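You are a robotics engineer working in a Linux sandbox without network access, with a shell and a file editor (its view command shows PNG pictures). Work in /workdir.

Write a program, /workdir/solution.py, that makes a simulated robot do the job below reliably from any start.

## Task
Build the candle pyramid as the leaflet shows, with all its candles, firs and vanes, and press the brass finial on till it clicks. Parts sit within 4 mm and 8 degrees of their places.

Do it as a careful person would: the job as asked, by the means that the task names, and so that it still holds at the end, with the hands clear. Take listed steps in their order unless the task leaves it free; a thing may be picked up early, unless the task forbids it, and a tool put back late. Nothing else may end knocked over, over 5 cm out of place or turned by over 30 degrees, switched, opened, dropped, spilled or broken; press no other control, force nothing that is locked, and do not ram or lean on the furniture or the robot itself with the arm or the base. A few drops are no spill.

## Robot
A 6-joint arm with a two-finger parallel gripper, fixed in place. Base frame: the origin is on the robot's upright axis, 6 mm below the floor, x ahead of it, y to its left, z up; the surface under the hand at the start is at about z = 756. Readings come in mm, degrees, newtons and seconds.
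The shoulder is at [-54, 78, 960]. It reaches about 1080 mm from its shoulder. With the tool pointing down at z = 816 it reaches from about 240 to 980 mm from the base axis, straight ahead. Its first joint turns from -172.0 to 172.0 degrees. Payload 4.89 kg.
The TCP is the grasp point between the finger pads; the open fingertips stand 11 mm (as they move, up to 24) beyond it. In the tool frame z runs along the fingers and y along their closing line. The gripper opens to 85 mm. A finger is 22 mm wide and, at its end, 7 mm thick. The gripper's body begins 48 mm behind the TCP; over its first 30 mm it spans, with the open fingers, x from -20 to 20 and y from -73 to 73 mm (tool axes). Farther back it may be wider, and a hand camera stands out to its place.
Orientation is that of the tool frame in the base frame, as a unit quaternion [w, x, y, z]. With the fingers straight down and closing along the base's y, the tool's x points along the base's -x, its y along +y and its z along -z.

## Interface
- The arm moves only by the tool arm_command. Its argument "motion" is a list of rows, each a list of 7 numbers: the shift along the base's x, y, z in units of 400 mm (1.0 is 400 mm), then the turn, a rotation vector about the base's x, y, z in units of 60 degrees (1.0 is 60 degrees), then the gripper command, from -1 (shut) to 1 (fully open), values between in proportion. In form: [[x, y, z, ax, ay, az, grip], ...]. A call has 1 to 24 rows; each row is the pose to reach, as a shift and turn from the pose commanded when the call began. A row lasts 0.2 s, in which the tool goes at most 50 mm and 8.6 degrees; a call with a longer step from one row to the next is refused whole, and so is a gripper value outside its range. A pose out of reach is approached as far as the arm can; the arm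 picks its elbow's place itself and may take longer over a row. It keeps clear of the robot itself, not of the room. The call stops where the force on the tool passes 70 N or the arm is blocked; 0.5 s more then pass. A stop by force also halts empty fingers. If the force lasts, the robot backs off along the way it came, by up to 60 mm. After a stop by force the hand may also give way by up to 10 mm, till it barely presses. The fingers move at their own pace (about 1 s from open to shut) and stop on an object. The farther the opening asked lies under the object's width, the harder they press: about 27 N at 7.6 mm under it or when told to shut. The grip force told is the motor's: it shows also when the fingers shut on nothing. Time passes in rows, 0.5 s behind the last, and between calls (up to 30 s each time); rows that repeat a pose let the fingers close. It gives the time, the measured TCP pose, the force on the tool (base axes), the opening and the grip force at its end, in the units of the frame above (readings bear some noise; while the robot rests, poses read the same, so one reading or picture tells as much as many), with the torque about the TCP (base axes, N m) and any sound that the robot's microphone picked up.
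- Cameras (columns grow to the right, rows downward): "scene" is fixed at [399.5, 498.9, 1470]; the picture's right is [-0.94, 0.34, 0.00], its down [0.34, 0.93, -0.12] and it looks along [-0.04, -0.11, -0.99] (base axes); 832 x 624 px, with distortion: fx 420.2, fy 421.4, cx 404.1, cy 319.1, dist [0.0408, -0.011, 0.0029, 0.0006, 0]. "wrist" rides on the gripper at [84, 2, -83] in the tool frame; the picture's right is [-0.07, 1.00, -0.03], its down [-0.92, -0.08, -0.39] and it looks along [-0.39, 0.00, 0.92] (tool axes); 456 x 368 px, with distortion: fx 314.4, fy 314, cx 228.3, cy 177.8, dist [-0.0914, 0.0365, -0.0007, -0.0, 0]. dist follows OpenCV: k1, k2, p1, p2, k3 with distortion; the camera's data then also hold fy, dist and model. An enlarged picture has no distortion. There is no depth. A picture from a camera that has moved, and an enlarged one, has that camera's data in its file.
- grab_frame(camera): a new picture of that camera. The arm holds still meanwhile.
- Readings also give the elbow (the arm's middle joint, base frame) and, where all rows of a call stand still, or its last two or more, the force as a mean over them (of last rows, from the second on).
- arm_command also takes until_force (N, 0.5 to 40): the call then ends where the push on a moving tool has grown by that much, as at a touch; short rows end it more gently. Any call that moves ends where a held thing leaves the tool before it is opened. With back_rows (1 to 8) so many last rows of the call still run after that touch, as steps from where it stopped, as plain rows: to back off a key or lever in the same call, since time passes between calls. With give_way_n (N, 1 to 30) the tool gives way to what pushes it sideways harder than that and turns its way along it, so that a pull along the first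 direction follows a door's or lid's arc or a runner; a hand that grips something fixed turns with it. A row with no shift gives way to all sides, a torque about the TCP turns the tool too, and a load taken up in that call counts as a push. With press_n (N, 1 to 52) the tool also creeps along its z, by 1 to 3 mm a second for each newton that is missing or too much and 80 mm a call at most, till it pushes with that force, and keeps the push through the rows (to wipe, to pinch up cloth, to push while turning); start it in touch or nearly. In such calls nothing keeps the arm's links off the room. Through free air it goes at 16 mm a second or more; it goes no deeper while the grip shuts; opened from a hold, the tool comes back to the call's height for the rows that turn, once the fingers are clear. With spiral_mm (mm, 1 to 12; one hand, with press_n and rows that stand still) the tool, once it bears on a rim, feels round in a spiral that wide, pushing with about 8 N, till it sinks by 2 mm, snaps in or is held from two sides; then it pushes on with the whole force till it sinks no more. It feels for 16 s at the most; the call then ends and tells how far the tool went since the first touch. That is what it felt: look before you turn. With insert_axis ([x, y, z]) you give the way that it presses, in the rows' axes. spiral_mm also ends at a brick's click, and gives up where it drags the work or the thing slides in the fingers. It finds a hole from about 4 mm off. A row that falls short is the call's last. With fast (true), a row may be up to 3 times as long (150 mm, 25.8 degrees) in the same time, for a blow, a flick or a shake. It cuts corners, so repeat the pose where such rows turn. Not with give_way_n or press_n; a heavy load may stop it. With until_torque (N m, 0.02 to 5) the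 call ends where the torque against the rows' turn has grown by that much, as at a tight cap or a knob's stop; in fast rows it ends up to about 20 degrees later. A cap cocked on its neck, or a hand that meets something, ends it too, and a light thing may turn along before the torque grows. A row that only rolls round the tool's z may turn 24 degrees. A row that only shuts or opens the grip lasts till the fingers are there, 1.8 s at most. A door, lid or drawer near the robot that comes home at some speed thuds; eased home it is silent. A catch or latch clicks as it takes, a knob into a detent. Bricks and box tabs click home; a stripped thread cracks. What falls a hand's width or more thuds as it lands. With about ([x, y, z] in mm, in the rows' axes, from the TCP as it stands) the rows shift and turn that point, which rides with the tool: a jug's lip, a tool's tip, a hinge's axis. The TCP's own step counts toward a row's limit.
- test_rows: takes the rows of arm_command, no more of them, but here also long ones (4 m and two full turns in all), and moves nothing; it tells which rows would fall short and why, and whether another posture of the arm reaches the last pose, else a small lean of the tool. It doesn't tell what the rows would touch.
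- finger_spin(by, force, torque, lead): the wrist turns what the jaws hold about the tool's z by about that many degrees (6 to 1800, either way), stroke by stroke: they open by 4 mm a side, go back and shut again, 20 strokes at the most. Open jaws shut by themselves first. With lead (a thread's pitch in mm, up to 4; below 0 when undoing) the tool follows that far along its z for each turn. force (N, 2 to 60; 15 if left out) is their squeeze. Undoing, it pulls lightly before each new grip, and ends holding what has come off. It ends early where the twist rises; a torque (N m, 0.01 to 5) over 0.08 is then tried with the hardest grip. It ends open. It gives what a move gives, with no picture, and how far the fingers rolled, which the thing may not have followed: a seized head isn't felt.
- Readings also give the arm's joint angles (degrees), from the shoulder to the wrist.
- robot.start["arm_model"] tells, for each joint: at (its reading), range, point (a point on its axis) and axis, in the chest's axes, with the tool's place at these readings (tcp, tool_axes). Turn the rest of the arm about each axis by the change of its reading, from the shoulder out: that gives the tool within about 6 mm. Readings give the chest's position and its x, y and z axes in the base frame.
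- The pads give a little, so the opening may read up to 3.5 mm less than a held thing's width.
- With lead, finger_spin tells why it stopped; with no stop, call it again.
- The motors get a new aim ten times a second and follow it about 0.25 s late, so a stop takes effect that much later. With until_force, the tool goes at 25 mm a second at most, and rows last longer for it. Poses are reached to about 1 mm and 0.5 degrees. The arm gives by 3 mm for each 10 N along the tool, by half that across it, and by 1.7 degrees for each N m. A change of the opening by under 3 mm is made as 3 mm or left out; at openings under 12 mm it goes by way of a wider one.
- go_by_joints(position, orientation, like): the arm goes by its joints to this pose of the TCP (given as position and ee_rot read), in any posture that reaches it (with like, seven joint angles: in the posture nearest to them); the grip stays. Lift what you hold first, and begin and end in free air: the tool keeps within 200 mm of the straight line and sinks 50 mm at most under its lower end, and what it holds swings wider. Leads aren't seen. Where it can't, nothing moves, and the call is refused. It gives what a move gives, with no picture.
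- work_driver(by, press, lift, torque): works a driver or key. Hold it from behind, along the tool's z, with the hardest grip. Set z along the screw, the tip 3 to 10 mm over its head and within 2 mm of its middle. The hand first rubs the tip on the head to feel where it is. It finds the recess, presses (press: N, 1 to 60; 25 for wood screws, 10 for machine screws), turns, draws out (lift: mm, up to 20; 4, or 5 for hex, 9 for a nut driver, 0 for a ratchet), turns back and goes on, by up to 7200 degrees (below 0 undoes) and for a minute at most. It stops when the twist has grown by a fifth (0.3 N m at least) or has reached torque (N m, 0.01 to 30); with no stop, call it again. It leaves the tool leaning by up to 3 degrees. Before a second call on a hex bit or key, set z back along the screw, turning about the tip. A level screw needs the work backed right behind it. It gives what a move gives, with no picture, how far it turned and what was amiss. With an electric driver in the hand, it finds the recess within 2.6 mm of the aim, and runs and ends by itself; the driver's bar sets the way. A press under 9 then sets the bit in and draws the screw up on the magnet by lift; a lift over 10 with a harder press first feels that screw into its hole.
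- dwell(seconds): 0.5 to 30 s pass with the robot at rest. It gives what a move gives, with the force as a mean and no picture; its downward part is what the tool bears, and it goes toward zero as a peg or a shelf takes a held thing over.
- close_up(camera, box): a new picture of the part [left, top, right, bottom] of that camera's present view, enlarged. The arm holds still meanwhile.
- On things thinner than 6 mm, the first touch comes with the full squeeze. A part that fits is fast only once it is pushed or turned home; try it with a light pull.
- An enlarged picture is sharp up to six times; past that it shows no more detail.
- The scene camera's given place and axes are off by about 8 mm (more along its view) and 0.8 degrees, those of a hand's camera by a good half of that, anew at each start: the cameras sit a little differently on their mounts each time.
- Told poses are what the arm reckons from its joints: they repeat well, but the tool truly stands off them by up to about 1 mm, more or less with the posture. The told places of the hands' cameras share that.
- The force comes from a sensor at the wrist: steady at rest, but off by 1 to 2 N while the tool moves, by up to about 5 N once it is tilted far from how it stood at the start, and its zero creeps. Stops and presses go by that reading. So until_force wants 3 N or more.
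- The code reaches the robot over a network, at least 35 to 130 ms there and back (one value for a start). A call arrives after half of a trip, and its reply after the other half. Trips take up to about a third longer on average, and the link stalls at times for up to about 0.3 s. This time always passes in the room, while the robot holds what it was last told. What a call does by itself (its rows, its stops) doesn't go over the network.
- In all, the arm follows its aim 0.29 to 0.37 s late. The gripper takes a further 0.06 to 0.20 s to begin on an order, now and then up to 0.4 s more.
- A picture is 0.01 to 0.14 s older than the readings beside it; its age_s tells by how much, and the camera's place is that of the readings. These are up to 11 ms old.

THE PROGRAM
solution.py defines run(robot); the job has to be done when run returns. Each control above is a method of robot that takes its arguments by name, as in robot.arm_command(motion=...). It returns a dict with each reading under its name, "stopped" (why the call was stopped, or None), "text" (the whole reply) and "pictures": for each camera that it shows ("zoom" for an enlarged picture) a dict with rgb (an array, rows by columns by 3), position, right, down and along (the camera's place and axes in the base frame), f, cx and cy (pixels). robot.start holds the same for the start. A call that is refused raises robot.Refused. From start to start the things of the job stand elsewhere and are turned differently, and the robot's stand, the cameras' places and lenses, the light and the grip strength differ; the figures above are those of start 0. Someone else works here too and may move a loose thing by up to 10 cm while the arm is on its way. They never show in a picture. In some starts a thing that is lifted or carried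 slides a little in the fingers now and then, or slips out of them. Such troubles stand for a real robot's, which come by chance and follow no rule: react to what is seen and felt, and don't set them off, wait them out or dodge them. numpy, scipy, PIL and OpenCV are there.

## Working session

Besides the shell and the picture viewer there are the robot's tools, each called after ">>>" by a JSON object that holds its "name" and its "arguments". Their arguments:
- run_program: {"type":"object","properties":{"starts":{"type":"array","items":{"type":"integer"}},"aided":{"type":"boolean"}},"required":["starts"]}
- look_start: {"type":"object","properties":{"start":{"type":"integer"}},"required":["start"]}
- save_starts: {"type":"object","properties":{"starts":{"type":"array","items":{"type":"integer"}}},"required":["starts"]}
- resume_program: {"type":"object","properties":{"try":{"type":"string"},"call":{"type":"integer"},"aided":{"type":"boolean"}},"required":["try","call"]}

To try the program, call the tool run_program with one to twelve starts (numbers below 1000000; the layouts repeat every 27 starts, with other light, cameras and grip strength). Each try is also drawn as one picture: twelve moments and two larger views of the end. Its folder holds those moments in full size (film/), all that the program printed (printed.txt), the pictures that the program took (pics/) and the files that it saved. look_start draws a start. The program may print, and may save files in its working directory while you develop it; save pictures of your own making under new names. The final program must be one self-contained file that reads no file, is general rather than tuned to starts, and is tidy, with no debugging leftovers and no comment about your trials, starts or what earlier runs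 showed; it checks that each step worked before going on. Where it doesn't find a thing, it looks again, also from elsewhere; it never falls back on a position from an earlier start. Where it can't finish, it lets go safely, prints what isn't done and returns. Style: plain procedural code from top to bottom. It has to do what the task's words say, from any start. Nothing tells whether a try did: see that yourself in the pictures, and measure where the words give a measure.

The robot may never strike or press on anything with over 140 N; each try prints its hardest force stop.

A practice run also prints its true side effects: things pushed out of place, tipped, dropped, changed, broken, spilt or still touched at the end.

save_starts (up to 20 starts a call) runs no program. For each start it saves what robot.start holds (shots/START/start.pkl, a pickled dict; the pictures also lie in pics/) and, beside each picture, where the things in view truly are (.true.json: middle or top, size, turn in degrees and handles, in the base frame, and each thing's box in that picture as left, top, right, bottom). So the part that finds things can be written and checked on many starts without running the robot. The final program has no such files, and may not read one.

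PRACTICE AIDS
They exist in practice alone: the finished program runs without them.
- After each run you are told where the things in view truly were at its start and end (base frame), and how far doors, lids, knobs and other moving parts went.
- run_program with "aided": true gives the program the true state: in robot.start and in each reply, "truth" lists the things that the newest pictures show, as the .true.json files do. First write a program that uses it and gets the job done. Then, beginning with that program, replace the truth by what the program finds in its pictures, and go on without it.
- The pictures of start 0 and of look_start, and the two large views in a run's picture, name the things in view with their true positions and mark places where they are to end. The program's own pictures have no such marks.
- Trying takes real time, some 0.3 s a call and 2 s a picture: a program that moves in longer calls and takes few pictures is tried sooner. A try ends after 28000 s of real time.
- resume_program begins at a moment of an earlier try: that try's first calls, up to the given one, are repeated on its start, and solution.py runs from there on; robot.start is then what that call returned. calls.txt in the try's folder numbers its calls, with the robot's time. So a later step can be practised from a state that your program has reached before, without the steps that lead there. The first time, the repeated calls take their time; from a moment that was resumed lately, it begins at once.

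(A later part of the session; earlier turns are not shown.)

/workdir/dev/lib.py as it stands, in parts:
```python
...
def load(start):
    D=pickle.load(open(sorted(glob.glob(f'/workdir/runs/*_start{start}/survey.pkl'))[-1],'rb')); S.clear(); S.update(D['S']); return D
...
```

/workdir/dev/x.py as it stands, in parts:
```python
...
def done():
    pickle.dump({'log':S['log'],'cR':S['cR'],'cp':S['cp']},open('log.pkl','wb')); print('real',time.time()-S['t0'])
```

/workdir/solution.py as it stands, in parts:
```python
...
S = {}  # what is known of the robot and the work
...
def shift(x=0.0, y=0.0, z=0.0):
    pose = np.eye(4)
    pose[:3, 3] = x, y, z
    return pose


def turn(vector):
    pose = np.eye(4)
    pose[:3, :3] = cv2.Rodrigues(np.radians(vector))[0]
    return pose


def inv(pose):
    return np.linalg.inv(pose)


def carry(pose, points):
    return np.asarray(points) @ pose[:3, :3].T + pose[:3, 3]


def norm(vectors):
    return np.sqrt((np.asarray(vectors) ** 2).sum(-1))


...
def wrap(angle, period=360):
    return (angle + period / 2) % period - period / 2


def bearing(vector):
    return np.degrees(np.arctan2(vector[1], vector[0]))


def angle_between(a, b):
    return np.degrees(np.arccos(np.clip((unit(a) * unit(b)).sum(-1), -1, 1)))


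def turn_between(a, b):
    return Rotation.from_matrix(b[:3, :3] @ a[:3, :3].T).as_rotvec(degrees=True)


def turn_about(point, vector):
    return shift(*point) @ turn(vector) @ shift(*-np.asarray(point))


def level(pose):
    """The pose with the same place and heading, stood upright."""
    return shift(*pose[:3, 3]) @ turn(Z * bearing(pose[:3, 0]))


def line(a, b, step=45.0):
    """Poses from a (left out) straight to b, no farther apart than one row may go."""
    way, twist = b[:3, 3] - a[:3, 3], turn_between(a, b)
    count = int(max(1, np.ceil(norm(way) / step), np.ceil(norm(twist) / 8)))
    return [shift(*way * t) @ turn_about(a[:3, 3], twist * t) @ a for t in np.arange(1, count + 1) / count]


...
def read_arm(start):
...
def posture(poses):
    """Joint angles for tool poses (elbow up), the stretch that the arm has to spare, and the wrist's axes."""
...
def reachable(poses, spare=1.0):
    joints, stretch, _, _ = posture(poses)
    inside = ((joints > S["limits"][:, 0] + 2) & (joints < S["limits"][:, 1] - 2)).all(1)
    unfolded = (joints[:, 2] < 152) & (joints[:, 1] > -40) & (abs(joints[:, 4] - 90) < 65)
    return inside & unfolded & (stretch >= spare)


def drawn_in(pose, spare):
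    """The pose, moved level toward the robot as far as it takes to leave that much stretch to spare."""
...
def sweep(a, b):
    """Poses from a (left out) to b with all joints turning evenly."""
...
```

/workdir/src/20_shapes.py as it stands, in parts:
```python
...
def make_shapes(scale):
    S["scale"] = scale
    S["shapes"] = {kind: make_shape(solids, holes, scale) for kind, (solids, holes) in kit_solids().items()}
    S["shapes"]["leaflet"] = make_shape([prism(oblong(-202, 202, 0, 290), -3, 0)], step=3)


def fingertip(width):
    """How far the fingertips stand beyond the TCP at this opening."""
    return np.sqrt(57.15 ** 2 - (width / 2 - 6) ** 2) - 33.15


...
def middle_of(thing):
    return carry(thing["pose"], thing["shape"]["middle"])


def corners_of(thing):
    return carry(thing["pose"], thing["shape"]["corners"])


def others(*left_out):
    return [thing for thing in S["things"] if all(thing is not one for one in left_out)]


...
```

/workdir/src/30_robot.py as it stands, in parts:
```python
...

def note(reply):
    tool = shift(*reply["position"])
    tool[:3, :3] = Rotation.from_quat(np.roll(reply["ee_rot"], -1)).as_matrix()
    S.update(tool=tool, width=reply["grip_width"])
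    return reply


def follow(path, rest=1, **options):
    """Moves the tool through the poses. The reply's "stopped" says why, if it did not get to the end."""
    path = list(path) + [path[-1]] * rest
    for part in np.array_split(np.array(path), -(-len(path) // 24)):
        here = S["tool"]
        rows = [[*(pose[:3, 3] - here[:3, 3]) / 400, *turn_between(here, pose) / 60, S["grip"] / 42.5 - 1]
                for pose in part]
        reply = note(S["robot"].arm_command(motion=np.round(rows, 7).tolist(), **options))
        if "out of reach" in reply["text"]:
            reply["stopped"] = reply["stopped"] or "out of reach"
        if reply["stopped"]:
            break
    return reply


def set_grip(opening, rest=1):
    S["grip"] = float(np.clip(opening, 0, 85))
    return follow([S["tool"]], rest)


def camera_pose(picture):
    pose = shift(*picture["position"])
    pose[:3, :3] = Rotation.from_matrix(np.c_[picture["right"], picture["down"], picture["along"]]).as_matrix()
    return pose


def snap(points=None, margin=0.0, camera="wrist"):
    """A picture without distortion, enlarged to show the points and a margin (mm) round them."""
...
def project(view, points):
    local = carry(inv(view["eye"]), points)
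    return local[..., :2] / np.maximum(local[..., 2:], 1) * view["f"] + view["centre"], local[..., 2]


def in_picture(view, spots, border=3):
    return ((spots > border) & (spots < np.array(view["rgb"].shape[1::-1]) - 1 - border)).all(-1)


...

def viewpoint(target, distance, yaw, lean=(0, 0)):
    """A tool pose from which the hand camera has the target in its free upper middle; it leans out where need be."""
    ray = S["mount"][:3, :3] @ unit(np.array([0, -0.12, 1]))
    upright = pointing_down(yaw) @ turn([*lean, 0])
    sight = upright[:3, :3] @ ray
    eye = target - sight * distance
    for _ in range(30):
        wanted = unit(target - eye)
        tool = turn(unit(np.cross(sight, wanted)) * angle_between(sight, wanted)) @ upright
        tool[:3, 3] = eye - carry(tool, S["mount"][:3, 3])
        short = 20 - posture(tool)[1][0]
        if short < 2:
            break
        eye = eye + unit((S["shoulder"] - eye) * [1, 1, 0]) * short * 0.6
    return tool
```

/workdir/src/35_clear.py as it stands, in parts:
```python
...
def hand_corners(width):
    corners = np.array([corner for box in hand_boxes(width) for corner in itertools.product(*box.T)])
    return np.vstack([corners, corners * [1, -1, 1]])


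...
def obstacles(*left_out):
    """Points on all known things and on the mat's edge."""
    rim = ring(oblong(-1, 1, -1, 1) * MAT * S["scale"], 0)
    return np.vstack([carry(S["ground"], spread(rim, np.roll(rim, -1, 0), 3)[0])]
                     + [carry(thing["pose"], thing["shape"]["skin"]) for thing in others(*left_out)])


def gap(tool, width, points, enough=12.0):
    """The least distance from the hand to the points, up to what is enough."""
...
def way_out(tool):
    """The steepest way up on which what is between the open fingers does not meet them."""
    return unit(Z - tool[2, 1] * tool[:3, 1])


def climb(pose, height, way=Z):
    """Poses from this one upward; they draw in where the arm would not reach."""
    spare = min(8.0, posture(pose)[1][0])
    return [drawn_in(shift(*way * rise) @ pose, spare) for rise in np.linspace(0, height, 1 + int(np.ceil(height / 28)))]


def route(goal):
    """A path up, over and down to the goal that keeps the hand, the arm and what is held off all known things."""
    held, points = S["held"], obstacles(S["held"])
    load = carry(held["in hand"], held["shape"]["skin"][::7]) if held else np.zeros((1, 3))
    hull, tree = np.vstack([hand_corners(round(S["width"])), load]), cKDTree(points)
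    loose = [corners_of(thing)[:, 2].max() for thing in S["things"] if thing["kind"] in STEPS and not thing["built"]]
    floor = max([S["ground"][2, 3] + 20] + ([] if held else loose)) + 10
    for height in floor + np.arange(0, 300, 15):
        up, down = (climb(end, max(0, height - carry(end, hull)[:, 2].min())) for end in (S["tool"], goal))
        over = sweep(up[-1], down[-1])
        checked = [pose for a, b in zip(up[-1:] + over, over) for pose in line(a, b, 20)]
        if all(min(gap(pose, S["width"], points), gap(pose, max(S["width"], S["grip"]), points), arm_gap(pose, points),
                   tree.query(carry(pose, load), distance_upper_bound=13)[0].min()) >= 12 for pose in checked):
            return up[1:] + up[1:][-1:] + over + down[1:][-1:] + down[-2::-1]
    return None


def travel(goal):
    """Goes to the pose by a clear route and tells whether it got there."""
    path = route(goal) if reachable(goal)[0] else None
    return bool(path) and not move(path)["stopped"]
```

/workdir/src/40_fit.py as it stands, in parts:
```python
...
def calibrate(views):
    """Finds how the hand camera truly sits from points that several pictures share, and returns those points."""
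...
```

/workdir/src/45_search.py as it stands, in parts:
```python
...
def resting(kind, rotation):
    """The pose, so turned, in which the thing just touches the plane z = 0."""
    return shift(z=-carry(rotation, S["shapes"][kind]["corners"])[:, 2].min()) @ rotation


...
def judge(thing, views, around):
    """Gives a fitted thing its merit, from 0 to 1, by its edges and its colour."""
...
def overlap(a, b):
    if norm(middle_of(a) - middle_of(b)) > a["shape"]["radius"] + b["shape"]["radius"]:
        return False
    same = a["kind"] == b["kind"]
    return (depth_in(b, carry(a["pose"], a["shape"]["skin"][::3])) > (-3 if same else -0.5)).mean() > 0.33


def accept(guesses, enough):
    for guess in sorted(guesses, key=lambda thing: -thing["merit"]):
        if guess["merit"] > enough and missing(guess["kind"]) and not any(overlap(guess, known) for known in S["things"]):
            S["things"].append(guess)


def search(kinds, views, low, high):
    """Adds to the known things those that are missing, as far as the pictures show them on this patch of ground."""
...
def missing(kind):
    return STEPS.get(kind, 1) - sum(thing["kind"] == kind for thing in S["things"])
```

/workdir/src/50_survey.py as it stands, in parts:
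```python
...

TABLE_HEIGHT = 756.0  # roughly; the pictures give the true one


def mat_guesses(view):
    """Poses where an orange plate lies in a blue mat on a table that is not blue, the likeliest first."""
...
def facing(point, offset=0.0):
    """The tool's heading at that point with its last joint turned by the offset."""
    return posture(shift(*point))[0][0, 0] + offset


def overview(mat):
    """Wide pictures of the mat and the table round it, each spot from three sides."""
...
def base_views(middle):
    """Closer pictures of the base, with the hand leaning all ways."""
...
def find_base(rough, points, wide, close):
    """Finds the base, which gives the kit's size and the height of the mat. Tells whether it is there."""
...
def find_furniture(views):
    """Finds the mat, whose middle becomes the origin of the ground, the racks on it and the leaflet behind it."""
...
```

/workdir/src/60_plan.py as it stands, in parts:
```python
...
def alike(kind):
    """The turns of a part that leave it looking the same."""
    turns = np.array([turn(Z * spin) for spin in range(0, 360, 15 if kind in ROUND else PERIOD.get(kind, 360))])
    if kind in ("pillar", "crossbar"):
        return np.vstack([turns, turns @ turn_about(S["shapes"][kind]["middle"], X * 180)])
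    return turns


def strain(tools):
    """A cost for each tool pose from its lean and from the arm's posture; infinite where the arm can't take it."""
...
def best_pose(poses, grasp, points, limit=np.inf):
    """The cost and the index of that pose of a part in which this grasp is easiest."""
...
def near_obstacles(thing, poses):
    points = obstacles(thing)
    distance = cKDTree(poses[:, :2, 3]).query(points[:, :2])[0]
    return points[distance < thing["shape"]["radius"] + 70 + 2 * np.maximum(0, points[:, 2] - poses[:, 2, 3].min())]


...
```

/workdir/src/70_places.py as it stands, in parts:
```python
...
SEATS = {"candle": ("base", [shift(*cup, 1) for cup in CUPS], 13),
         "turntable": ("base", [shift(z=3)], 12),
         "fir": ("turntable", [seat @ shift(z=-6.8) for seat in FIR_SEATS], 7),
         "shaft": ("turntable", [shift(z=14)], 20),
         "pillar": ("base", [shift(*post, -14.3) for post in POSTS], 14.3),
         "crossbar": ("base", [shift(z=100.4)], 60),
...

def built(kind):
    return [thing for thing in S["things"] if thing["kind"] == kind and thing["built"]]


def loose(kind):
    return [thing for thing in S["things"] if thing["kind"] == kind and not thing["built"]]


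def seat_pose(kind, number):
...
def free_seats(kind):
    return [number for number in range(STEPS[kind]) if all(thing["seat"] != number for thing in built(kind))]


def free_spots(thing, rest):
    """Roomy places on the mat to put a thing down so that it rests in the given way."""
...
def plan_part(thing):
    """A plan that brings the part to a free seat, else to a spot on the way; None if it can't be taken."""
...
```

```bash
cd /workdir && python3 - <<'E'
p='src/30_robot.py'; s=open(p).read()
s=s.replace('''def note(reply):''','''class Mishap(Exception):
    """A step did not go as planned."""


def note(reply):''')
s=s.replace('''width=reply["grip_width"])
''','''width=reply["grip_width"])
    if S["held"]:
        S["held"]["pose"] = tool @ S["held"]["in hand"]
''')
s=s.replace('def follow(path','def move(path').replace('return follow([S["tool"]], rest)','return move([S["tool"]], rest)')
s=s.replace('''        if "out of reach" in reply["text"]:''','''        log_reply(reply, options)  #DEV
        if S["held"] and S["width"] < S["grip"] + 1.5:
            raise Mishap(f"a {forget(S['held'])} slipped out of the fingers")
        if "out of reach" in reply["text"]:''')
s=s.replace('def viewpoint(target, distance, yaw, lean=(0, 0)):','def viewpoint(target, distance, yaw, lean=(0, 0), aside=0.0):').replace('np.array([0, -0.12, 1])','np.array([aside, -0.12, 1])')
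open(p,'w').write(s)
p='src/50_survey.py'; s=open(p).read()
s+='''def survey():
    """Finds the base, the furniture round it and the parts. Tells whether the base was found."""
    for swing in (0, 40, -80):
        if swing:
            travel(turn_about(S["shoulder"], Z * swing) @ S["tool"])
        for _, rough in mat_guesses(snap(camera="scene"))[:2]:
            wide, close = overview(rough), base_views(carry(rough, [12, 42, 17]))
            if len(wide + close) > 8 and find_base(rough, calibrate(wide + close), wide, close):
                find_furniture(wide)
                search(STEPS, wide, *TABLE)
                return True
    return False


'''
s=s.replace('the pictures give the true one\n','the pictures give the true one\nTABLE = (-450, -250), (450, 380)  # the corners of the ground round the mat\'s middle where parts may lie\n')
open(p,'w').write(s)
p='src/35_clear.py'; s=open(p).read()
s=s.replace('''    held, points = S["held"], obstacles(S["held"])
''','''    if not S["things"]:
        return sweep(S["tool"], goal)
    held, points = S["held"], obstacles(S["held"])
''').replace('''    loose = [corners_of(thing)[:, 2].max() for thing in S["things"] if thing["kind"] in STEPS and not thing["built"]]
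    floor = max([S["ground"][2, 3] + 20] + ([] if held else loose)) + 10
''','''    floor = max([S["ground"][2, 3] + 20] + [corners_of(thing)[:, 2].max() for thing in loose(*STEPS) if not held]) + 10
''').replace("gap(pose, max(S[\"width\"], S[\"grip\"]), points), ","")
open(p,'w').write(s)
p='src/70_places.py'; s=open(p).read()
s=s.replace('''def loose(kind):
    return [thing for thing in S["things"] if thing["kind"] == kind and''','''def loose(*kinds):
    return [thing for thing in S["things"] if thing["kind"] in kinds and''').replace('''def built(kind):
    return [thing for thing in S["things"] if thing["kind"] == kind and''','''def built(*kinds):
    return [thing for thing in S["things"] if thing["kind"] in kinds and''')
open(p,'w').write(s)
p='src/45_search.py'; s=open(p).read()
s=s.replace('''    for guess in sorted(guesses, key=lambda thing: -thing["merit"]):
        if guess["merit"] > enough and missing(guess["kind"]) and not any(overlap(guess, known) for known in S["things"]):
''','''    """Takes the best guesses for what is missing; one that has misled before counts for less."""
    merits = [guess["merit"] * 0.75 ** sum(overlap(guess, old) for old in S["lost"] if old["kind"] == guess["kind"])
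              for guess in guesses]
    for merit, guess in sorted(zip(merits, guesses), key=lambda pair: -pair[0]):
        if merit > enough and missing(guess["kind"]) and not any(overlap(guess, known) for known in S["things"]):
''')
open(p,'w').write(s)
E
cat > src/75_look.py <<'E'
# ---------------------------------------------------------------- keeping track of things

def look(point, distance, yaw, aside=0.0):
    """Takes the hand camera to where it sees the point, farther off where things are in the way."""
    points = obstacles()
    for extra, swing in itertools.product((0, 25, 50, 80, 120, 170), (0, 30, -30)):
        pose = viewpoint(point, distance + extra, yaw + swing, aside=aside)
        if reachable(pose)[0] and gap(pose, S["width"], points, 20) >= 20:
            return travel(pose)
    return False


def heading(tool):
    return bearing(tool[:3, 1]) - 90


def close_views(things, yaw):
    """Enlarged pictures of the things from the left and from the right."""
    points = np.vstack([corners_of(thing) for thing in things])
    middle = (points.min(0) + points.max(0)) / 2
    distance = 175 + norm(points - middle).max()
    return [snap(points, 10) for aside in (-0.33, 0.33) if look(middle, distance, yaw, aside)]


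def refit(thing, views, slack, reach=3.0, frame=None):
    around = others(thing)
    found = judge(fit(thing, views, slack, reach, frame, around), views, around)
    log_fit(thing, found, views)  #DEV
    return found


def settle(thing, found):
    """Takes over a fitted pose if the pictures bear it out. The base takes along all that is built on it."""
    if found["merit"] > 0.3:
        change = found["pose"] @ inv(thing["pose"])
        for moved in built("base", *STEPS) if thing is S["base"] else [thing]:
            moved["pose"] = change @ moved["pose"]
    return found["merit"] > 0.3


def measure(thing, yaw):
    """Finds a thing's pose closely from two sides. Tells whether it is still about where it was."""
    views, start, fits = close_views([thing], yaw), thing["pose"], []
    for flip in (0, 180) if thing["kind"] == "finial" else [0]:
        for offset in (0 * X, 3 * X, -3 * X, 3 * Y, -3 * Y, 3 * Z, -3 * Z):
            thing["pose"] = shift(*offset) @ start @ turn_about(thing["shape"]["middle"], X * flip)
            fits.append(fit(thing, views, (5, 5, 4, 8, 8, 8), around=others(thing)))
    thing["pose"] = start
    found = judge(max(fits, key=lambda found: found["support"]), views, others(thing))
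    log_fit(thing, found, views)  #DEV
    return settle(thing, found)


def forget(thing):
    """Strikes a part off the known things, so that it is searched for again. Returns its kind."""
    S["things"] = others(thing)
    S["lost"].append(dict(thing, sought=False))
    if S["held"] is thing:
        S["held"] = None
    return thing["kind"]


def find_lost():
    """Searches round the places where parts were last seen."""
    for thing in S["lost"]:
        if not thing["sought"] and missing(thing["kind"]):
            spot = carry(inv(S["ground"]), middle_of(thing)) * [1, 1, 0]
            point, side = carry(S["ground"], spot), np.sign(posture(S["tool"])[0][0, 5] + 1e-6)
            set_grip(85)
            views = [snap() for offset in (-100 * side, 100 * side) for aside in (-0.25, 0.25)
                     if look(point, 330, facing(point, offset), aside)]
            search([thing["kind"]], views, np.maximum(spot[:2] - 150, TABLE[0]), np.minimum(spot[:2] + 150, TABLE[1]))
            log_search(thing["kind"], views)  #DEV
        thing["sought"] = True


def check_surroundings(thing, yaw):
    """Makes sure that the loose parts round this one still stand where they did."""
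    if look(middle_of(thing), 320, yaw):
        view, gone = snap(), []
        for part in loose(*STEPS):
            if in_picture(view, project(view, corners_of(part))[0]).all() and norm(middle_of(part) - middle_of(thing)) < 220:
                found = refit(part, [view], (2, 2, 1, 2, 2, 3))
                if found["shown"] > 20 and found["merit"] < 0.22:
                    gone.append(forget(part))
        if gone:
            raise Mishap(f"a {gone[0]} is not where it was")


def check_hold():
    """Finds how the held part sits in the fingers. It counts as not having slid unless the picture says so."""
    thing, tool = S["held"], S["tool"]
    corners = corners_of(thing)
    views = [snap(corners[carry(inv(tool), corners)[:, 2] > -30], 10)]
    around, pad = others(thing), carry(tool, Z * (fingertip(S["width"]) - 8))
    frame = shift(*pad - tool[:3, 3]) @ tool
    firm = fit(thing, views, (0.3, 1, 0.1, 2, 0.7, 3), 1.5, frame, around)
    slides = [frame @ shift(x, 0, z) @ turn(Y * pitch) @ inv(frame) @ firm["pose"] for x, z, pitch in (
        (0, 0, 0), (5, 0, 0), (-5, 0, 0), (0, 5, 0), (0, -5, 0), (0, 11, 0), (0, 2, 12), (0, 2, -12), (0, 2, 25), (0, 2, -25))]
    slid = max((fit(dict(thing, pose=pose), views, (3, 0.5, 5, 2, 10, 2), 4, frame, around) for pose in slides),
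               key=lambda found: found["support"])
    jump = norm(carry(firm["pose"] @ inv(thing["pose"]), pad) - pad)
    found = judge(slid if slid["support"] > firm["support"] + (0.06 if jump < 1.2 else 0) else firm, views, around)
    log_hold(thing, firm, slid, found, views)  #DEV
    if found["merit"] < 0.2:
        raise Mishap(f"the {thing['kind']} can't be made out in the fingers")
    thing.update({"pose": found["pose"], "in hand": inv(tool) @ found["pose"]})


E
cat > src/80_steps.py <<'E'
# ---------------------------------------------------------------- taking and placing parts

def go(goal):
    if not travel(goal):
        raise Mishap("the arm did not get to where it should")


def creep(goal, step, force):
    """Moves straight to the pose in short rows. Tells whether it touched something on the way."""
    return bool(move(line(S["tool"], goal, step), 2, until_force=force)["stopped"])


def clear_of(thing, tool):
    """The pose on the way out from a grasp at which the fingertips are above the thing."""
    rise = corners_of(thing)[:, 2].max() + 15 - carry(tool, hand_corners(round(S["width"])))[:, 2].min()
    return shift(*way_out(tool) * max(rise, 30)) @ tool


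def pick(thing, chosen):
    """Takes the thing with the planned grasp and lifts it clear."""
    set_grip(chosen["width"] + PLAY, 0)
    go(drawn_in(clear_of(thing, thing["pose"] @ chosen["grasp"]), 3))
    if not settle(thing, refit(thing, [snap(corners_of(thing), 8)], (2, 2, 0.1, 0.2, 0.2, 1), 2)):
        raise Mishap(f"a {forget(thing)} is not where it was")
    grasp = thing["pose"] @ chosen["grasp"]
    if creep(shift(*way_out(grasp) * 16) @ grasp, 5, 6) or creep(grasp, 1.6, 5):
        raise Mishap(f"the fingers met something on the way to a {thing['kind']}")
    set_grip(chosen["width"] - 9, 2)
    if not -3.6 < S["width"] - chosen["width"] < 3:
        raise Mishap(f"the fingers did not close on the {thing['kind']} as they should")
    thing["in hand"] = inv(S["tool"]) @ thing["pose"]
    S["held"] = thing
    move(line(S["tool"], drawn_in(shift(z=22) @ S["tool"], 2), 5))


def release():
    """Opens the fingers and backs off from the part."""
    thing, S["held"] = S["held"], None
    set_grip(S["width"] + PLAY + 0.5, 2)
    away = drawn_in(clear_of(thing, S["tool"]), 2)
    free = drawn_in(shift(*way_out(S["tool"]) * 18) @ S["tool"], 2)
    move(line(S["tool"], free, 6) + line(free, away, 15), 2)


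def best_turn(thing, place):
    """Of the turns that leave the held part alike, the one in which the hand best brings it to the place."""
    turns = alike(thing["kind"])
    grasp = {"tool": inv(thing["in hand"]), "width": S["width"]}
    _, index = best_pose(place @ turns, grasp, near_obstacles(thing, place @ turns))
    if index is None:
        _, index = best_pose(shift(z=2) @ place @ turns, grasp, near_obstacles(thing, place @ turns))
    if index is None:
        raise Mishap(f"the {thing['kind']} sits too badly in the fingers to be placed")
    return turns[index]


def holding_at(pose, height=0.0):
    """The tool pose that has the held part this high over a pose."""
    return shift(z=height) @ pose @ inv(S["held"]["in hand"])


def put_down(thing, spot):
    check_hold()
    spot = spot @ best_turn(thing, spot)
    go(holding_at(spot, 20))
    check_hold()
    creep(holding_at(spot, 3), 4, 4) or creep(holding_at(spot, -1), 0.5, 3)
    release()


def sight_seat(kind):
    """Fits what carries a kind of part to a picture from where the hand now is."""
    for host in built(*{"crossbar": ("pillar", "shaft"), "finial": ("hub",)}.get(kind, SEATS[kind][:1])):
        slack = (2, 2, 0.05, 0, 0, 0.5) if host is S["base"] else (1, 1, 0.05, 0.1, 0.1, 15)
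        view = snap([S["held"]["pose"][:3, 3] * [1, 1, 0] + Z * host["pose"][2, 3]], 55) if host is S["base"] else snap(
            corners_of(host), 6)
        settle(host, refit(host, [view], slack, 3, level(host["pose"])))


def insert(thing, number):
    """Brings the held part over its seat and lowers it till it is home."""
    kind, depth = thing["kind"], SEATS[thing["kind"]][2] * S["scale"]
    check_hold()
    spin = best_turn(thing, seat_pose(kind, number))
    go(holding_at(seat_pose(kind, number) @ spin, depth + (70 if kind in ("hub", "turntable") else 20)))
    sight_seat(kind)
    check_hold()
    seat, height = seat_pose(kind, number) @ spin, depth
    for x, y in ((0, 0), (0, 0), (1.2, 0), (-1.2, 0), (0, 1.2), (0, -1.2), (2.4, 0), (-2.4, 0)):
        aim = shift(*carry(turn(Z * heading(S["tool"])), [x, y, 0])) @ seat
        move(line(S["tool"], holding_at(aim, height + 3), 12), 2)
        move([holding_at(aim, height + 2)])
        log_pic(thing, "over")  #DEV
        touched = creep(holding_at(aim, height - 3), 0.6, 3.5) or creep(holding_at(aim, -4), 1, 5)
        height = (thing["pose"] @ inv(spin))[2, 3] - (seat @ inv(spin))[2, 3]
        log("insert", kind, x, y, "touched", touched, "height %.2f" % height)  #DEV
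        if height < 3:
            break
        log_pic(thing, "stuck")  #DEV
        move([shift(z=3) @ S["tool"]])
        check_hold()
    else:
        raise Mishap(f"the {kind} did not go in")
    if kind == "finial":
        reply = move([S["tool"]] * 10, press_n=45)
        log(reply["text"])  #DEV
    thing.update(built=True, seat=number)
    release()


def check_seated(thing):
    seen = measure(thing, heading(S["tool"]))
    seat = seat_pose(thing["kind"], thing["seat"])
    off = norm(middle_of(thing) - carry(seat, thing["shape"]["middle"]))
    tilt = abs(wrap(angle_between(thing["pose"][:3, 2], Z), 180))
    log("seated", thing["kind"], (middle_of(thing) - carry(seat, thing["shape"]["middle"])).round(2), "tilt %.1f" % tilt, "yaw %.1f" % bearing((inv(S["base"]["pose"]) @ thing["pose"])[:3, 0]))  #DEV
    if not seen or off > 4 or tilt > 7:
        thing["built"] = False
        raise Mishap(f"the {thing['kind'] if seen else forget(thing)} is not in its place")


def add_part(kind):
    """Brings one part of this kind into the pyramid, or at least to where it can be taken better."""
    find_lost()
    if not loose(kind):
        set_grip(85)
        search(STEPS, overview(S["ground"]), *TABLE)
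    for thing in sorted(loose(kind), key=lambda part: (part.get("tries", 0), abs(part["pose"][2, 2]))):
        chosen = plan_part(thing)
        if chosen:
            break
    else:
        raise Mishap(f"no {kind} can be found and taken")
    thing["tries"] = thing.get("tries", 0) + 1
    yaw = heading(thing["pose"] @ chosen["grasp"])
    check_surroundings(thing, yaw)
    if not measure(thing, yaw):
        raise Mishap(f"a {forget(thing)} is not where it was")
    chosen = plan_part(thing)
    if not chosen:
        raise Mishap(f"the {kind} can't be taken where it is")
    log_plan(thing, chosen)  #DEV
    pick(thing, chosen)
    if "seat" in chosen:
        insert(thing, chosen["seat"])
        check_seated(thing)
    else:
        put_down(thing, chosen["spot"])


def recover():
    """Gets the hand empty and up in free air."""
    if not S["held"]:
        set_grip(max(S["grip"], S["width"] + PLAY))
    move(climb(S["tool"], 70, Z if S["held"] else way_out(S["tool"])))
    thing = S["held"]
    if thing:
        rest = resting(thing["kind"], shift(*-thing["pose"][:3, 3]) @ thing["pose"])
        spots = np.array(free_spots(thing, rest))
        put_down(thing, spots[strain(spots @ inv(thing["in hand"])).argmin()])


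def build(kind):
    """Does one step of the leaflet. Tells whether it is done."""
    S["setbacks"] = 0
    for _ in range(2 * STEPS[kind] + 4):
        try:
            log_state(kind)  #DEV
            add_part(kind)
            S["setbacks"] = 0
        except Mishap as trouble:
            print(f"Trying again: {trouble}.")
            S["setbacks"] += 1
            recover()
        if not free_seats(kind):
            return True
    return False


def run(robot):
    start = robot.start
    S.update(robot=robot, lenses=start["pictures"], grip=85.0, held=None, things=[], lost=[], setbacks=0,
             dice=np.random.default_rng(0))
    if not resumed(robot):  #DEV
        note(start)
        read_arm(start)
        S["mount"] = S["told mount"] = inv(S["tool"]) @ camera_pose(start["pictures"]["wrist"])
        if not survey():
            print("Nothing is built: the pyramid's base was not found.")
            return
    for kind in STEPS:
        if free_seats(kind) and not build(kind):
            break
    print("Not done:", ", ".join(kind for kind in STEPS if free_seats(kind)))
E
cat > dev/hooks.py <<'E'


import pickle, time, os
np.set_printoptions(suppress=True, linewidth=200, precision=2)
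DEV = dict(n=0, t0=time.time(), t=0, calls=0)
def log(*a):
    with open('log.txt', 'a') as f: print(f"[{DEV['t']:.0f}|{time.time()-DEV['t0']:.0f}|c{DEV['calls']}]", *a, file=f)
_print = print
def print(*a, **k):
    _print(*a, **k)
    if not k: log('PRINT', *a)
class Counting:
    def __init__(s, r): s.r = r; s.Refused = r.Refused; s.start = r.start
    def __getattr__(s, n):
        def f(**k):
            DEV['calls'] += 1; return getattr(s.r, n)(**k)
        return f
def log_reply(r, o):
    DEV['t'] = r['time']
    extra = {k: v for k, v in r.items() if k not in ('time','position','ee_rot','force','torque','grip_width','grasp_force','joint angles','elbow','chest position','chest axes','text','pictures','stopped','mean force','truth') and not k.startswith('joints allow') and 'as much as was asked' not in str(v)}
    if o or extra or r['stopped']:
        log('  mv', o, np.array(r['position']), 'F', np.array(r.get('mean force', r['force'])), 'w', r['grip_width'], (r['stopped'] or '')[:60], str(extra)[:400] if extra else '')
def slim(v): return {k: v[k] for k in ('rgb','f','centre','eye','tool','width','distance')}
def bare(t): return {k: v for k, v in t.items() if k != 'shape'}
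def dump(tag, **k):
    DEV['n'] += 1; os.makedirs('d', exist_ok=True)
    pickle.dump(dict(k, tag=tag, scale=S['scale'], ground=S['ground'], things=[bare(t) for t in S['things']]), open(f"d/{DEV['n']:03d}.pkl", 'wb')); return f"#{DEV['n']}"
def delta(a, b, R=np.eye(3)):
    return f"d{(middle_of(b)-middle_of(a))@R} r{(turn_between(a['pose'], b['pose'])@R).round(1)} s{b['support']:.2f}"
def log_fit(t, f, views):
    if len(views) == 1 and views[0]['f'] < 340 and f['merit'] > .3 and not t['built']: return
    log(dump('fit', views=[slim(v) for v in views], before=bare(t), found=bare(f)), 'fit', t['kind'], len(views), delta(t, f), f"m{f['merit']:.2f} n{f['shown']:.0f} tilt{angle_between(f['pose'][:3,2],Z):.1f} z{(f['pose'][2,3]-S['ground'][2,3])/S['scale']:.1f}")
def log_hold(t, firm, slid, f, views):
    R = S['tool'][:3, :3]
    log(dump('hold', views=[slim(v) for v in views], before=bare(t), found=bare(f)), 'hold', delta(t, firm, R), '| slid', delta(t, slid, R), 'SLID' if f['pose'] is slid['pose'] else '', f"m{f['merit']:.2f}")
def log_pic(t, tag):
    v = snap([t['pose'][:3, 3] if t['pose'][2, 2] > 0 else carry(t['pose'], 2*t['shape']['middle'])], {'crossbar': 90, 'hub': 45, 'turntable': 60}.get(t['kind'], 22))
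    log(dump(tag, views=[slim(v)], found=bare(t), before=bare(t)), tag)
def log_search(kind, views):
    log(dump('search', views=[slim(v) for v in views]), 'search', kind, [(carry(inv(S['ground']), middle_of(t)).round(), round(t['merit'], 2)) for t in loose(kind)])
def log_plan(t, c):
    T = t['pose'] @ c['grasp']
    log('plan', t['kind'], carry(inv(S['ground']), middle_of(t)).round(), f"cost {c['cost']:.0f} w {c['width']:.1f} lean {angle_between(T[:3,2],-Z):.0f} seat {c.get('seat')} tip", carry(c['grasp'], Z*fingertip(c['width'])).round(1))
def log_state(kind):
    st = {k: v for k, v in S.items() if k not in ('robot', 'shapes', 'things', 'base', 'lost')}
    os.makedirs('st', exist_ok=True)
    pickle.dump(dict(st, things=[bare(t) for t in S['things']], lost=[bare(t) for t in S['lost']]), open(f"st/{DEV['calls']}.pkl", 'wb')); log('=====', kind)
def resumed(robot):
    S['robot'] = Counting(robot)
    if robot.start['time'] < 1: return False
    path = open('/workdir/dev/resume.txt').read().strip(); S.update(pickle.load(open(path, 'rb'))); make_shapes(S['scale'])
    DEV['calls'] = int(os.path.basename(path)[:-4])
    for t in S['things'] + S['lost']: t['shape'] = S['shapes'][t['kind']]
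    S['base'] = S['things'][0]; note(robot.start); return True
E
cat > dev/build.sh <<'E'
#!/bin/bash
# build.sh -> dev build with logging; build.sh final -> stripped build
cd /workdir
if [ "$1" = final ]; then cat src/*.py | grep -v '#DEV$'; else cat src/*.py dev/hooks.py "$@"; fi | python3 -c "import sys; sys.stdout.write(sys.stdin.read().rstrip()+'\n')" > solution.py; python3 -m py_compile solution.py && wc -l solution.py
E
sed -i 's/lenses=start\["pictures"\]/lenses=start.get("pictures")/' src/80_steps.py
dev/build.sh; python3 -m pyflakes solution.py 2>&1 | head
```

```text
1530 solution.py
python3.13: No module named pyflakes
```

>>> {"name": "run_program", "arguments": {"starts": [122,113]}}

```text
start 122: the program ran to its end; ended at 766 s after 473 calls; force stops 0; side effects: none; picture: runs/012_start122/film.png
truly, at the start (base frame, mm): red pyramid candle middle [692.0, 271.0, 792.0], turned 12.0 degrees; red pyramid candle middle [703.0, 314.0, 792.0], turned -56.0 degrees; red pyramid candle middle [686.0, 359.0, 792.0], turned 47.0 degrees; red pyramid candle middle [725.0, 398.0, 792.0], turned -68.0 degrees; white turntable middle [374.0, 383.0, 774.0], turned -120.0 degrees; green peg fir middle [588.0, 268.0, 784.0], turned 13.0 degrees; green peg fir middle [430.0, 262.0, 776.0], turned -83.0 degrees; green peg fir middle [858.0, 345.0, 776.0], turned -17.0 degrees; pyramid shaft middle [767.0, 371.0, 824.0], turned 86.0 degrees; turned pillar middle [773.0, 308.0, 818.0], turned -14.0 degrees; turned pillar middle [760.0, 254.0, 818.0], turned 151.0 degrees; pyramid crossbar middle [730.0, 484.0, 764.0], turned -45.0 degrees; vane hub middle [495.0, 351.0, 766.0], turned 171.0 degrees; pyramid vane middle [256.0,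 378.0, 771.0], turned 166.0 degrees; pyramid vane middle [267.0, 423.0, 771.0], turned 166.0 degrees; pyramid vane middle [279.0, 468.0, 771.0], turned 166.0 degrees
truly, at the end (base frame, mm): red pyramid candle middle [623.0, 493.0, 809.0], turned 2.0 degrees; red pyramid candle middle [454.0, 536.0, 809.0], turned 9.0 degrees; red pyramid candle middle [601.0, 406.0, 809.0], turned -110.0 degrees; red pyramid candle middle [427.0, 446.0, 817.0], turned 65.0 degrees; white turntable middle [374.0, 383.0, 774.0], turned -120.0 degrees; green peg fir middle [588.0, 268.0, 784.0], turned 13.0 degrees; green peg fir middle [430.0, 262.0, 776.0], turned -83.0 degrees; green peg fir middle [858.0, 345.0, 776.0], turned -17.0 degrees; pyramid shaft middle [767.0, 371.0, 824.0], turned 86.0 degrees; turned pillar middle [773.0, 308.0, 818.0], turned -14.0 degrees; turned pillar middle [760.0, 254.0, 818.0], turned 151.0 degrees; pyramid crossbar middle [730.0, 484.0, 764.0], turned -45.0 degrees; vane hub middle [495.0, 350.0, 766.0], turned 171.0 degrees; pyramid vane middle [256.0, 378.0, 771.0], turned 166.0 degrees; pyramid vane middle [267.0, 423.0, 771.0], turned 166.0 degrees; pyramid vane middle [279.0, 468.0, 771.0], turned 166.0 degrees
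Trying again: the candle is not in its place.
Trying again: the candle is not in its place.
Trying again: the candle is not in its place.
Trying again: no candle can be found and taken.
Trying again: no candle can be found and taken.
Trying again: no candle can be found and taken.
Trying again: no candle can be found and taken.
Trying again: no candle can be found and taken.
Trying again: no candle can be found and taken.
Not done: candle, turntable, fir, shaft, pillar, crossbar, hub, vane, finial

start 113: the program crashed; ended at 1311 s after 791 calls; force stops 0; side effects: pyr hub is still touched; pyr vane5 is still touched; picture: runs/012_start113/film.png
truly, at the start (base frame, mm): red pyramid candle middle [754.0, 296.0, 796.0], turned -65.0 degrees; red pyramid candle middle [761.0, 341.0, 796.0], turned -58.0 degrees; red pyramid candle middle [768.0, 387.0, 796.0], turned -41.0 degrees; red pyramid candle middle [757.0, 454.0, 796.0], turned 49.0 degrees; white turntable middle [431.0, 341.0, 777.0], turned -72.0 degrees; green peg fir middle [663.0, 307.0, 787.0], turned 15.0 degrees; green peg fir middle [757.0, 257.0, 787.0], turned 3.0 degrees; green peg fir middle [787.0, 223.0, 779.0], turned 72.0 degrees; pyramid shaft middle [842.0, 423.0, 830.0], turned -136.0 degrees; turned pillar middle [836.0, 342.0, 824.0], turned -16.0 degrees; turned pillar middle [827.0, 284.0, 824.0], turned -176.0 degrees; pyramid crossbar middle [799.0, 503.0, 766.0], turned -171.0 degrees; vane hub middle [556.0, 341.0, 768.0], turned -124.0 degrees; pyramid vane middle [282.0, 366.0, 774.0], turned 171.0 degrees; pyramid vane middle [289.0, 414.0, 774.0], turned 171.0 degrees; pyramid vane middle [297.0, 463.0, 774.0], turned 171.0 degrees
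truly, at the end (base frame, mm): red pyramid candle middle [659.0, 523.0, 814.0], turned -69.0 degrees; red pyramid candle middle [474.0, 549.0, 814.0], turned -38.0 degrees; red pyramid candle middle [461.0, 459.0, 814.0], turned -35.0 degrees; red pyramid candle middle [644.0, 430.0, 814.0], turned 43.0 degrees; white turntable middle [560.0, 491.0, 797.0], turned -9.0 degrees; green peg fir middle [547.0, 522.0, 808.0], turned 6.0 degrees; green peg fir middle [538.0, 463.0, 809.0], turned -180.0 degrees; pyramid shaft middle [560.0, 491.0, 867.0], turned -115.0 degrees; turned pillar middle [494.0, 501.0, 827.0], turned -17.0 degrees; turned pillar middle [626.0, 480.0, 827.0], turned -147.0 degrees; pyramid crossbar middle [561.0, 490.0, 882.0], turned 171.0 degrees; vane hub middle [519.0, 577.0, 887.0], turned 156.0 degrees; pyramid vane middle [474.0, 613.0, 769.0], turned 144.0 degrees; pyramid vane middle [456.0, 508.0, 785.0], turned -166.0 degrees; pyramid vane middle [566.0, 543.0, 784.0], turned 99.0 degrees; pyramid vane middle [573.0, 604.0, 768.0], turned 16.0 degrees
Trying again: the vane is not in its place.
Trying again: the vane is not in its place.
Trying again: the vane is not in its place.
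Trying again: the vane is not in its place.
Trying again: a vane is not where it was.
Trying again: a vane is not where it was.
Trying again: a vane is not where it was.
Trying again: a vane is not where it was.
Trying again: a vane is not where it was.
Trying again: the vane sits too badly in the fingers to be placed.
Traceback (most recent call last):
  File "solution.py", line 1451, in build
    add_part(kind)
    ~~~~~~~~^^^^^^
  File "solution.py", line 1427, in add_part
    insert(thing, chosen["seat"])
    ~~~~~~^^^^^^^^^^^^^^^^^^^^^^^
  File "solution.py", line 1366, in insert
    spin = best_turn(thing, seat_pose(kind, number))
  File "solution.py", line 1335, in best_turn
    raise Mishap(f"the {thing['kind']} sits too badly in the fingers to be placed")
<run_path>.Mishap: the vane sits too badly in the fingers to be placed

During handling of the above exception, another exception occurred:

Traceback (most recent call last):
  File "solution.py", line 1474, in run
    if free_seats(kind) and not build(kind):
                                ~~~~~^^^^^^
  File "solution.py", line 1456, in build
    recover()
    ~~~~~~~^^
  File "solution.py", line 1442, in recover
    put_down(thing, spots[strain(spots @ inv(thing["in hand"])).argmin()])
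    ~~~~~~~~^^^^^^^^^^^^^^^^^^^^^^^^^^^^^^^^^^^^^^^^^^^^^^^^^^^^^^^^^^^^^^
  File "solution.py", line 1346, in put_down
    spot = spot @ best_turn(thing, spot)
                  ~~~~~~~~~^^^^^^^^^^^^^
  File "solution.py", line 1335, in best_turn
    raise Mishap(f"the {thing['kind']} sits too badly in the fingers to be placed")
<run_path>.Mishap: the vane sits too badly in the fingers to be placed
```

```bash
cd /workdir; grep -v "  mv" runs/012_start113/log.txt | cut -c1-190 | sed -n '1,18p'; echo ...; grep -E "insert|seated|plan|PRINT" runs/012_start113/log.txt | cut -c1-150 | head -75
```

```text
[54|74|c43] ===== candle
[88|95|c49] #1 fit candle 2 d[ 0.22  0.08 -0.21] r[-0.3  0.  -0.5] s0.79 m0.79 n102 tilt0.3 z-0.2
[88|95|c49] plan candle [221. -25.  40.] cost 3 w 13.8 lean 0 seat 3 tip [ 0.   0.  35.2]
[93|99|c52] #2 fit candle 1 d[ 0.21 -0.32  0.01] r[-0.1 -0.  -0. ] s0.83 m0.83 n52 tilt0.2 z-0.2
[102|110|c57] #3 hold d[-0.09 -0.63 -0.01] r[-0.2 -0.   0.2] s0.70 | slid d[ 0.19 -0.65 -0.39] r[-0.2 -0.2  0.2] s0.69  m0.70
[106|114|c59] #4 fit base 1 d[ 0.33  0.33 -0.  ] r[ 0. -0.  0.] s0.67 m0.67 n46 tilt0.0 z18.0
[106|115|c60] #5 hold d[-0.2  -0.07 -0.01] r[ 0.2 -0.3 -0.4] s0.57 | slid d[-3.12  0.05  3.08] r[ 0.2  1.8 -0.5] s0.63  m0.57
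[108|118|c63] #6 over
[115|135|c65] insert candle 0 0 touched True height -1.43
[124|143|c71] #7 fit candle 2 d[-0.15  0.29 -0.14] r[-0.2 -0.  -1.3] s0.80 m0.80 n102 tilt0.3 z17.4
[124|143|c71] seated candle [-0.21  0.28 -1.57] tilt 0.3 yaw 13.6
[124|143|c71] ===== candle
[127|145|c73] #8 fit shaft 1 d[0. 0. 0.] r[0. 0. 0.] s0.00 m0.00 n0 tilt0.2 z0.3
[127|145|c73] #9 fit finial 1 d[-1.08 -0.77 -0.21] r[ 1.1  0.7 -2.9] s0.23 m0.24 n38 tilt54.6 z4.4
[132|150|c77] #10 fit candle 2 d[ 0.86 -0.06 -0.43] r[-0.  -0.3 -6.7] s0.83 m0.83 n102 tilt0.1 z-1.1
[132|150|c77] plan candle [ 222. -117.   39.] cost 3 w 13.8 lean 0 seat 0 tip [ 0.   0.  35.2]
[137|154|c80] #11 fit candle 1 d[-0.12  0.47  0.01] r[-0.   0.  -0.1] s0.80 m0.80 n51 tilt0.1 z-1.1
[147|165|c85] #12 hold d[-0.04 -0.36 -0.02] r[0.1 0.4 0.1] s0.66 | slid d[ 0.49 -0.39 -0.7 ] r[0.1 0.1 0. ] s0.68  m0.66
...
[88|95|c49] plan candle [221. -25.  40.] cost 3 w 13.8 lean 0 seat 3 tip [ 0.   0.  35.2]
[115|135|c65] insert candle 0 0 touched True height -1.43
[124|143|c71] seated candle [-0.21  0.28 -1.57] tilt 0.3 yaw 13.6
[132|150|c77] plan candle [ 222. -117.   39.] cost 3 w 13.8 lean 0 seat 0 tip [ 0.   0.  35.2]
[157|181|c92] insert candle 0 0 touched True height 10.13
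[166|206|c100] insert candle 0 0 touched False height -2.77
[175|214|c106] seated candle [-0.84 -0.57 -1.32] tilt 0.7 yaw -17.4
[182|221|c112] plan candle [200.  39.  40.] cost 2 w 13.8 lean 0 seat 2 tip [ 0.   0.  35.2]
[207|262|c128] insert candle 0 0 touched True height -1.01
[215|271|c134] seated candle [-0.07  0.21 -1.48] tilt 0.3 yaw -13.8
[223|278|c140] plan candle [222. -71.  40.] cost 2 w 13.8 lean 0 seat 1 tip [ 0.   0.  35.2]
[250|324|c156] insert candle 0 0 touched True height -1.11
[258|332|c162] seated candle [-0.08  0.16 -1.48] tilt 0.5 yaw 29.1
[266|339|c168] plan turntable [-104. -123.   17.] cost 4 w 20.7 lean 0 seat 0 tip [ 0.  -0.  11.7]
[292|380|c184] insert turntable 0 0 touched True height -0.05
[301|389|c190] seated turntable [-0.15 -0.39  0.09] tilt 0.1 yaw 119.5
[313|400|c196] plan fir [ 266. -184.   20.] cost 10 w 22.7 lean 0 seat 1 tip [ 0.  -0.   8.8]
[342|433|c212] insert fir 0 0 touched True height -1.72
[351|442|c218] seated fir [ 0.64  0.78 -0.29] tilt 0.2 yaw 103.4
[360|451|c224] plan fir [ 130. -121.   27.] cost 10 w 22.7 lean 0 seat 2 tip [0.  0.  8.8]
[385|483|c240] insert fir 0 0 touched True height -0.74
[394|492|c246] seated fir [-0.63  0.43 -0.4 ] tilt 0.1 yaw 13.7
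[404|501|c252] plan fir [ 231. -155.   27.] cost 11 w 22.7 lean 0 seat 0 tip [0.  0.  8.8]
[431|535|c268] insert fir 0 0 touched True height -1.40
[440|544|c274] seated fir [-0.01 -0.99  0.05] tilt 0.1 yaw 0.1
[448|553|c280] plan shaft [289.  22.  70.] cost 2 w 9.9 lean 0 seat 0 tip [ 0.   0.  78.6]
[478|601|c296] insert shaft 0 0 touched True height 1.19
[485|613|c302] seated shaft [-0.04 -0.01  1.79] tilt 0.1 yaw 15.9
[492|621|c308] plan pillar [295. -58.  64.] cost 2 w 18.3 lean 0 seat 1 tip [ 0.   0.  65.8]
[517|653|c324] insert pillar 0 0 touched True height 13.57
[527|670|c332] insert pillar 0 0 touched True height 0.53
[534|680|c338] seated pillar [-0.28  0.29 -0.5 ] tilt 0.1 yaw -1.2
[541|687|c344] plan pillar [ 296. -117.   64.] cost 2 w 18.3 lean 0 seat 0 tip [ 0.   0.  65.8]
[567|729|c360] insert pillar 0 0 touched True height -0.17
[574|739|c366] seated pillar [-0.32  0.65 -0.23] tilt 0.1 yaw 30.1
[586|759|c372] plan crossbar [234.  95.   7.] cost 5 w 25.4 lean 0 seat 0 tip [0.  0.  1.9]
[617|801|c391] insert crossbar 0 0 touched True height 33.38
[623|815|c398] insert crossbar 0 0 touched True height 33.55
[638|852|c407] insert crossbar 1.2 0 touched True height -0.15
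[645|861|c413] seated crossbar [ 0.69 -0.1  -0.41] tilt 0.2 yaw 0.4
[650|866|c419] plan hub [  19. -103.    8.] cost 8 w 62.7 lean 0 seat 0 tip [0.  0.  2.4]
[680|907|c436] insert hub 0 0 touched True height -0.19
[687|914|c442] seated hub [ 0.19 -0.1  -0.33] tilt 0.2 yaw 0.1
[695|923|c448] plan vane [-303.  214.   -3.] cost 22 w 11.4 lean 31 seat 2 tip [6.6 0.  8. ]
[719|956|c464] insert vane 0 0 touched True height 9.28
[729|980|c472] insert vane 0 0 touched False height -1.95
[736|989|c478] seated vane [ 2.08  1.83 -6.18] tilt 7.8 yaw 60.0
[736|989|c478] PRINT Trying again: the vane is not in its place.
[749|1001|c486] plan vane [-256.   26.   14.] cost 16 w 14.1 lean 4 seat 0 tip [15.3  1.4  3.9]
[780|1050|c503] insert vane 0 0 touched False height -2.60
[787|1061|c509] seated vane [ 1.44  0.93 -6.14] tilt 8.2 yaw 0.3
[787|1061|c509] PRINT Trying again: the vane is not in its place.
[802|1074|c517] plan vane [-256.  -24.   14.] cost 16 w 14.1 lean 4 seat 4 tip [15.3  1.4  3.9]
[829|1121|c533] insert vane 0 0 touched False height -2.26
[836|1130|c539] seated vane [-1.38  1.37 -6.01] tilt 9.3 yaw 119.7
[836|1130|c539] PRINT Trying again: the vane is not in its place.
[849|1142|c547] plan vane [-256. -122.   14.] cost 17 w 14.1 lean 4 seat 5 tip [15.3  1.4  3.9]
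[881|1198|c564] insert vane 0 0 touched False height -2.11
[888|1214|c570] seated vane [ 1.61 -0.15 -1.81] tilt 4.5 yaw -59.5
[902|1226|c577] plan vane [-256.  -73.   14.] cost 14 w 14.1 lean 4 seat 1 tip [15.3  1.4  3.9]
[929|1276|c593] insert vane 0 0 touched False height -2.76
[935|1291|c599] seated vane [ 0.16 -0.16  0.52] tilt 3.6 yaw 179.5
[944|1299|c605] plan vane [-256.   75.   14.] cost 14 w 14.1 lean 4 seat 3 tip [15.3  1.4  3.9]
[979|1350|c623] insert vane 0 0 touched False height -2.41
[986|1366|c629] seated vane [-0.88 -1.23 -1.17] tilt 3.2 yaw -119.7
[998|1377|c636] plan vane [-33. 104. 165.] cost 17 w 14.1 lean 4 seat 4 tip [15.3  1.4  3.9]
[1015|1416|c651] insert vane 0 0 touched True height 15.19
[1020|1441|c658] insert vane 0 0 touched True height 11.69
[1030|1486|c666] insert vane 1.2 0 touched False height -3.81
[1037|1516|c672] seated vane [-0.62  0.65 -3.99] tilt 0.2 yaw 119.8
[1037|1516|c672] PRINT Trying again: the vane is not in its place.
[1060|1535|c686] PRINT Trying again: a vane is not where it was.
[1105|1583|c704] plan vane [ -1. 156.   7.] cost 28 w 11.4 lean 19 seat 4 tip [14.1  0.   9.5]
[1112|1588|c707] PRINT Trying again: a vane is not where it was.
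[1161|1643|c721] PRINT Trying again: a vane is not where it was.
```

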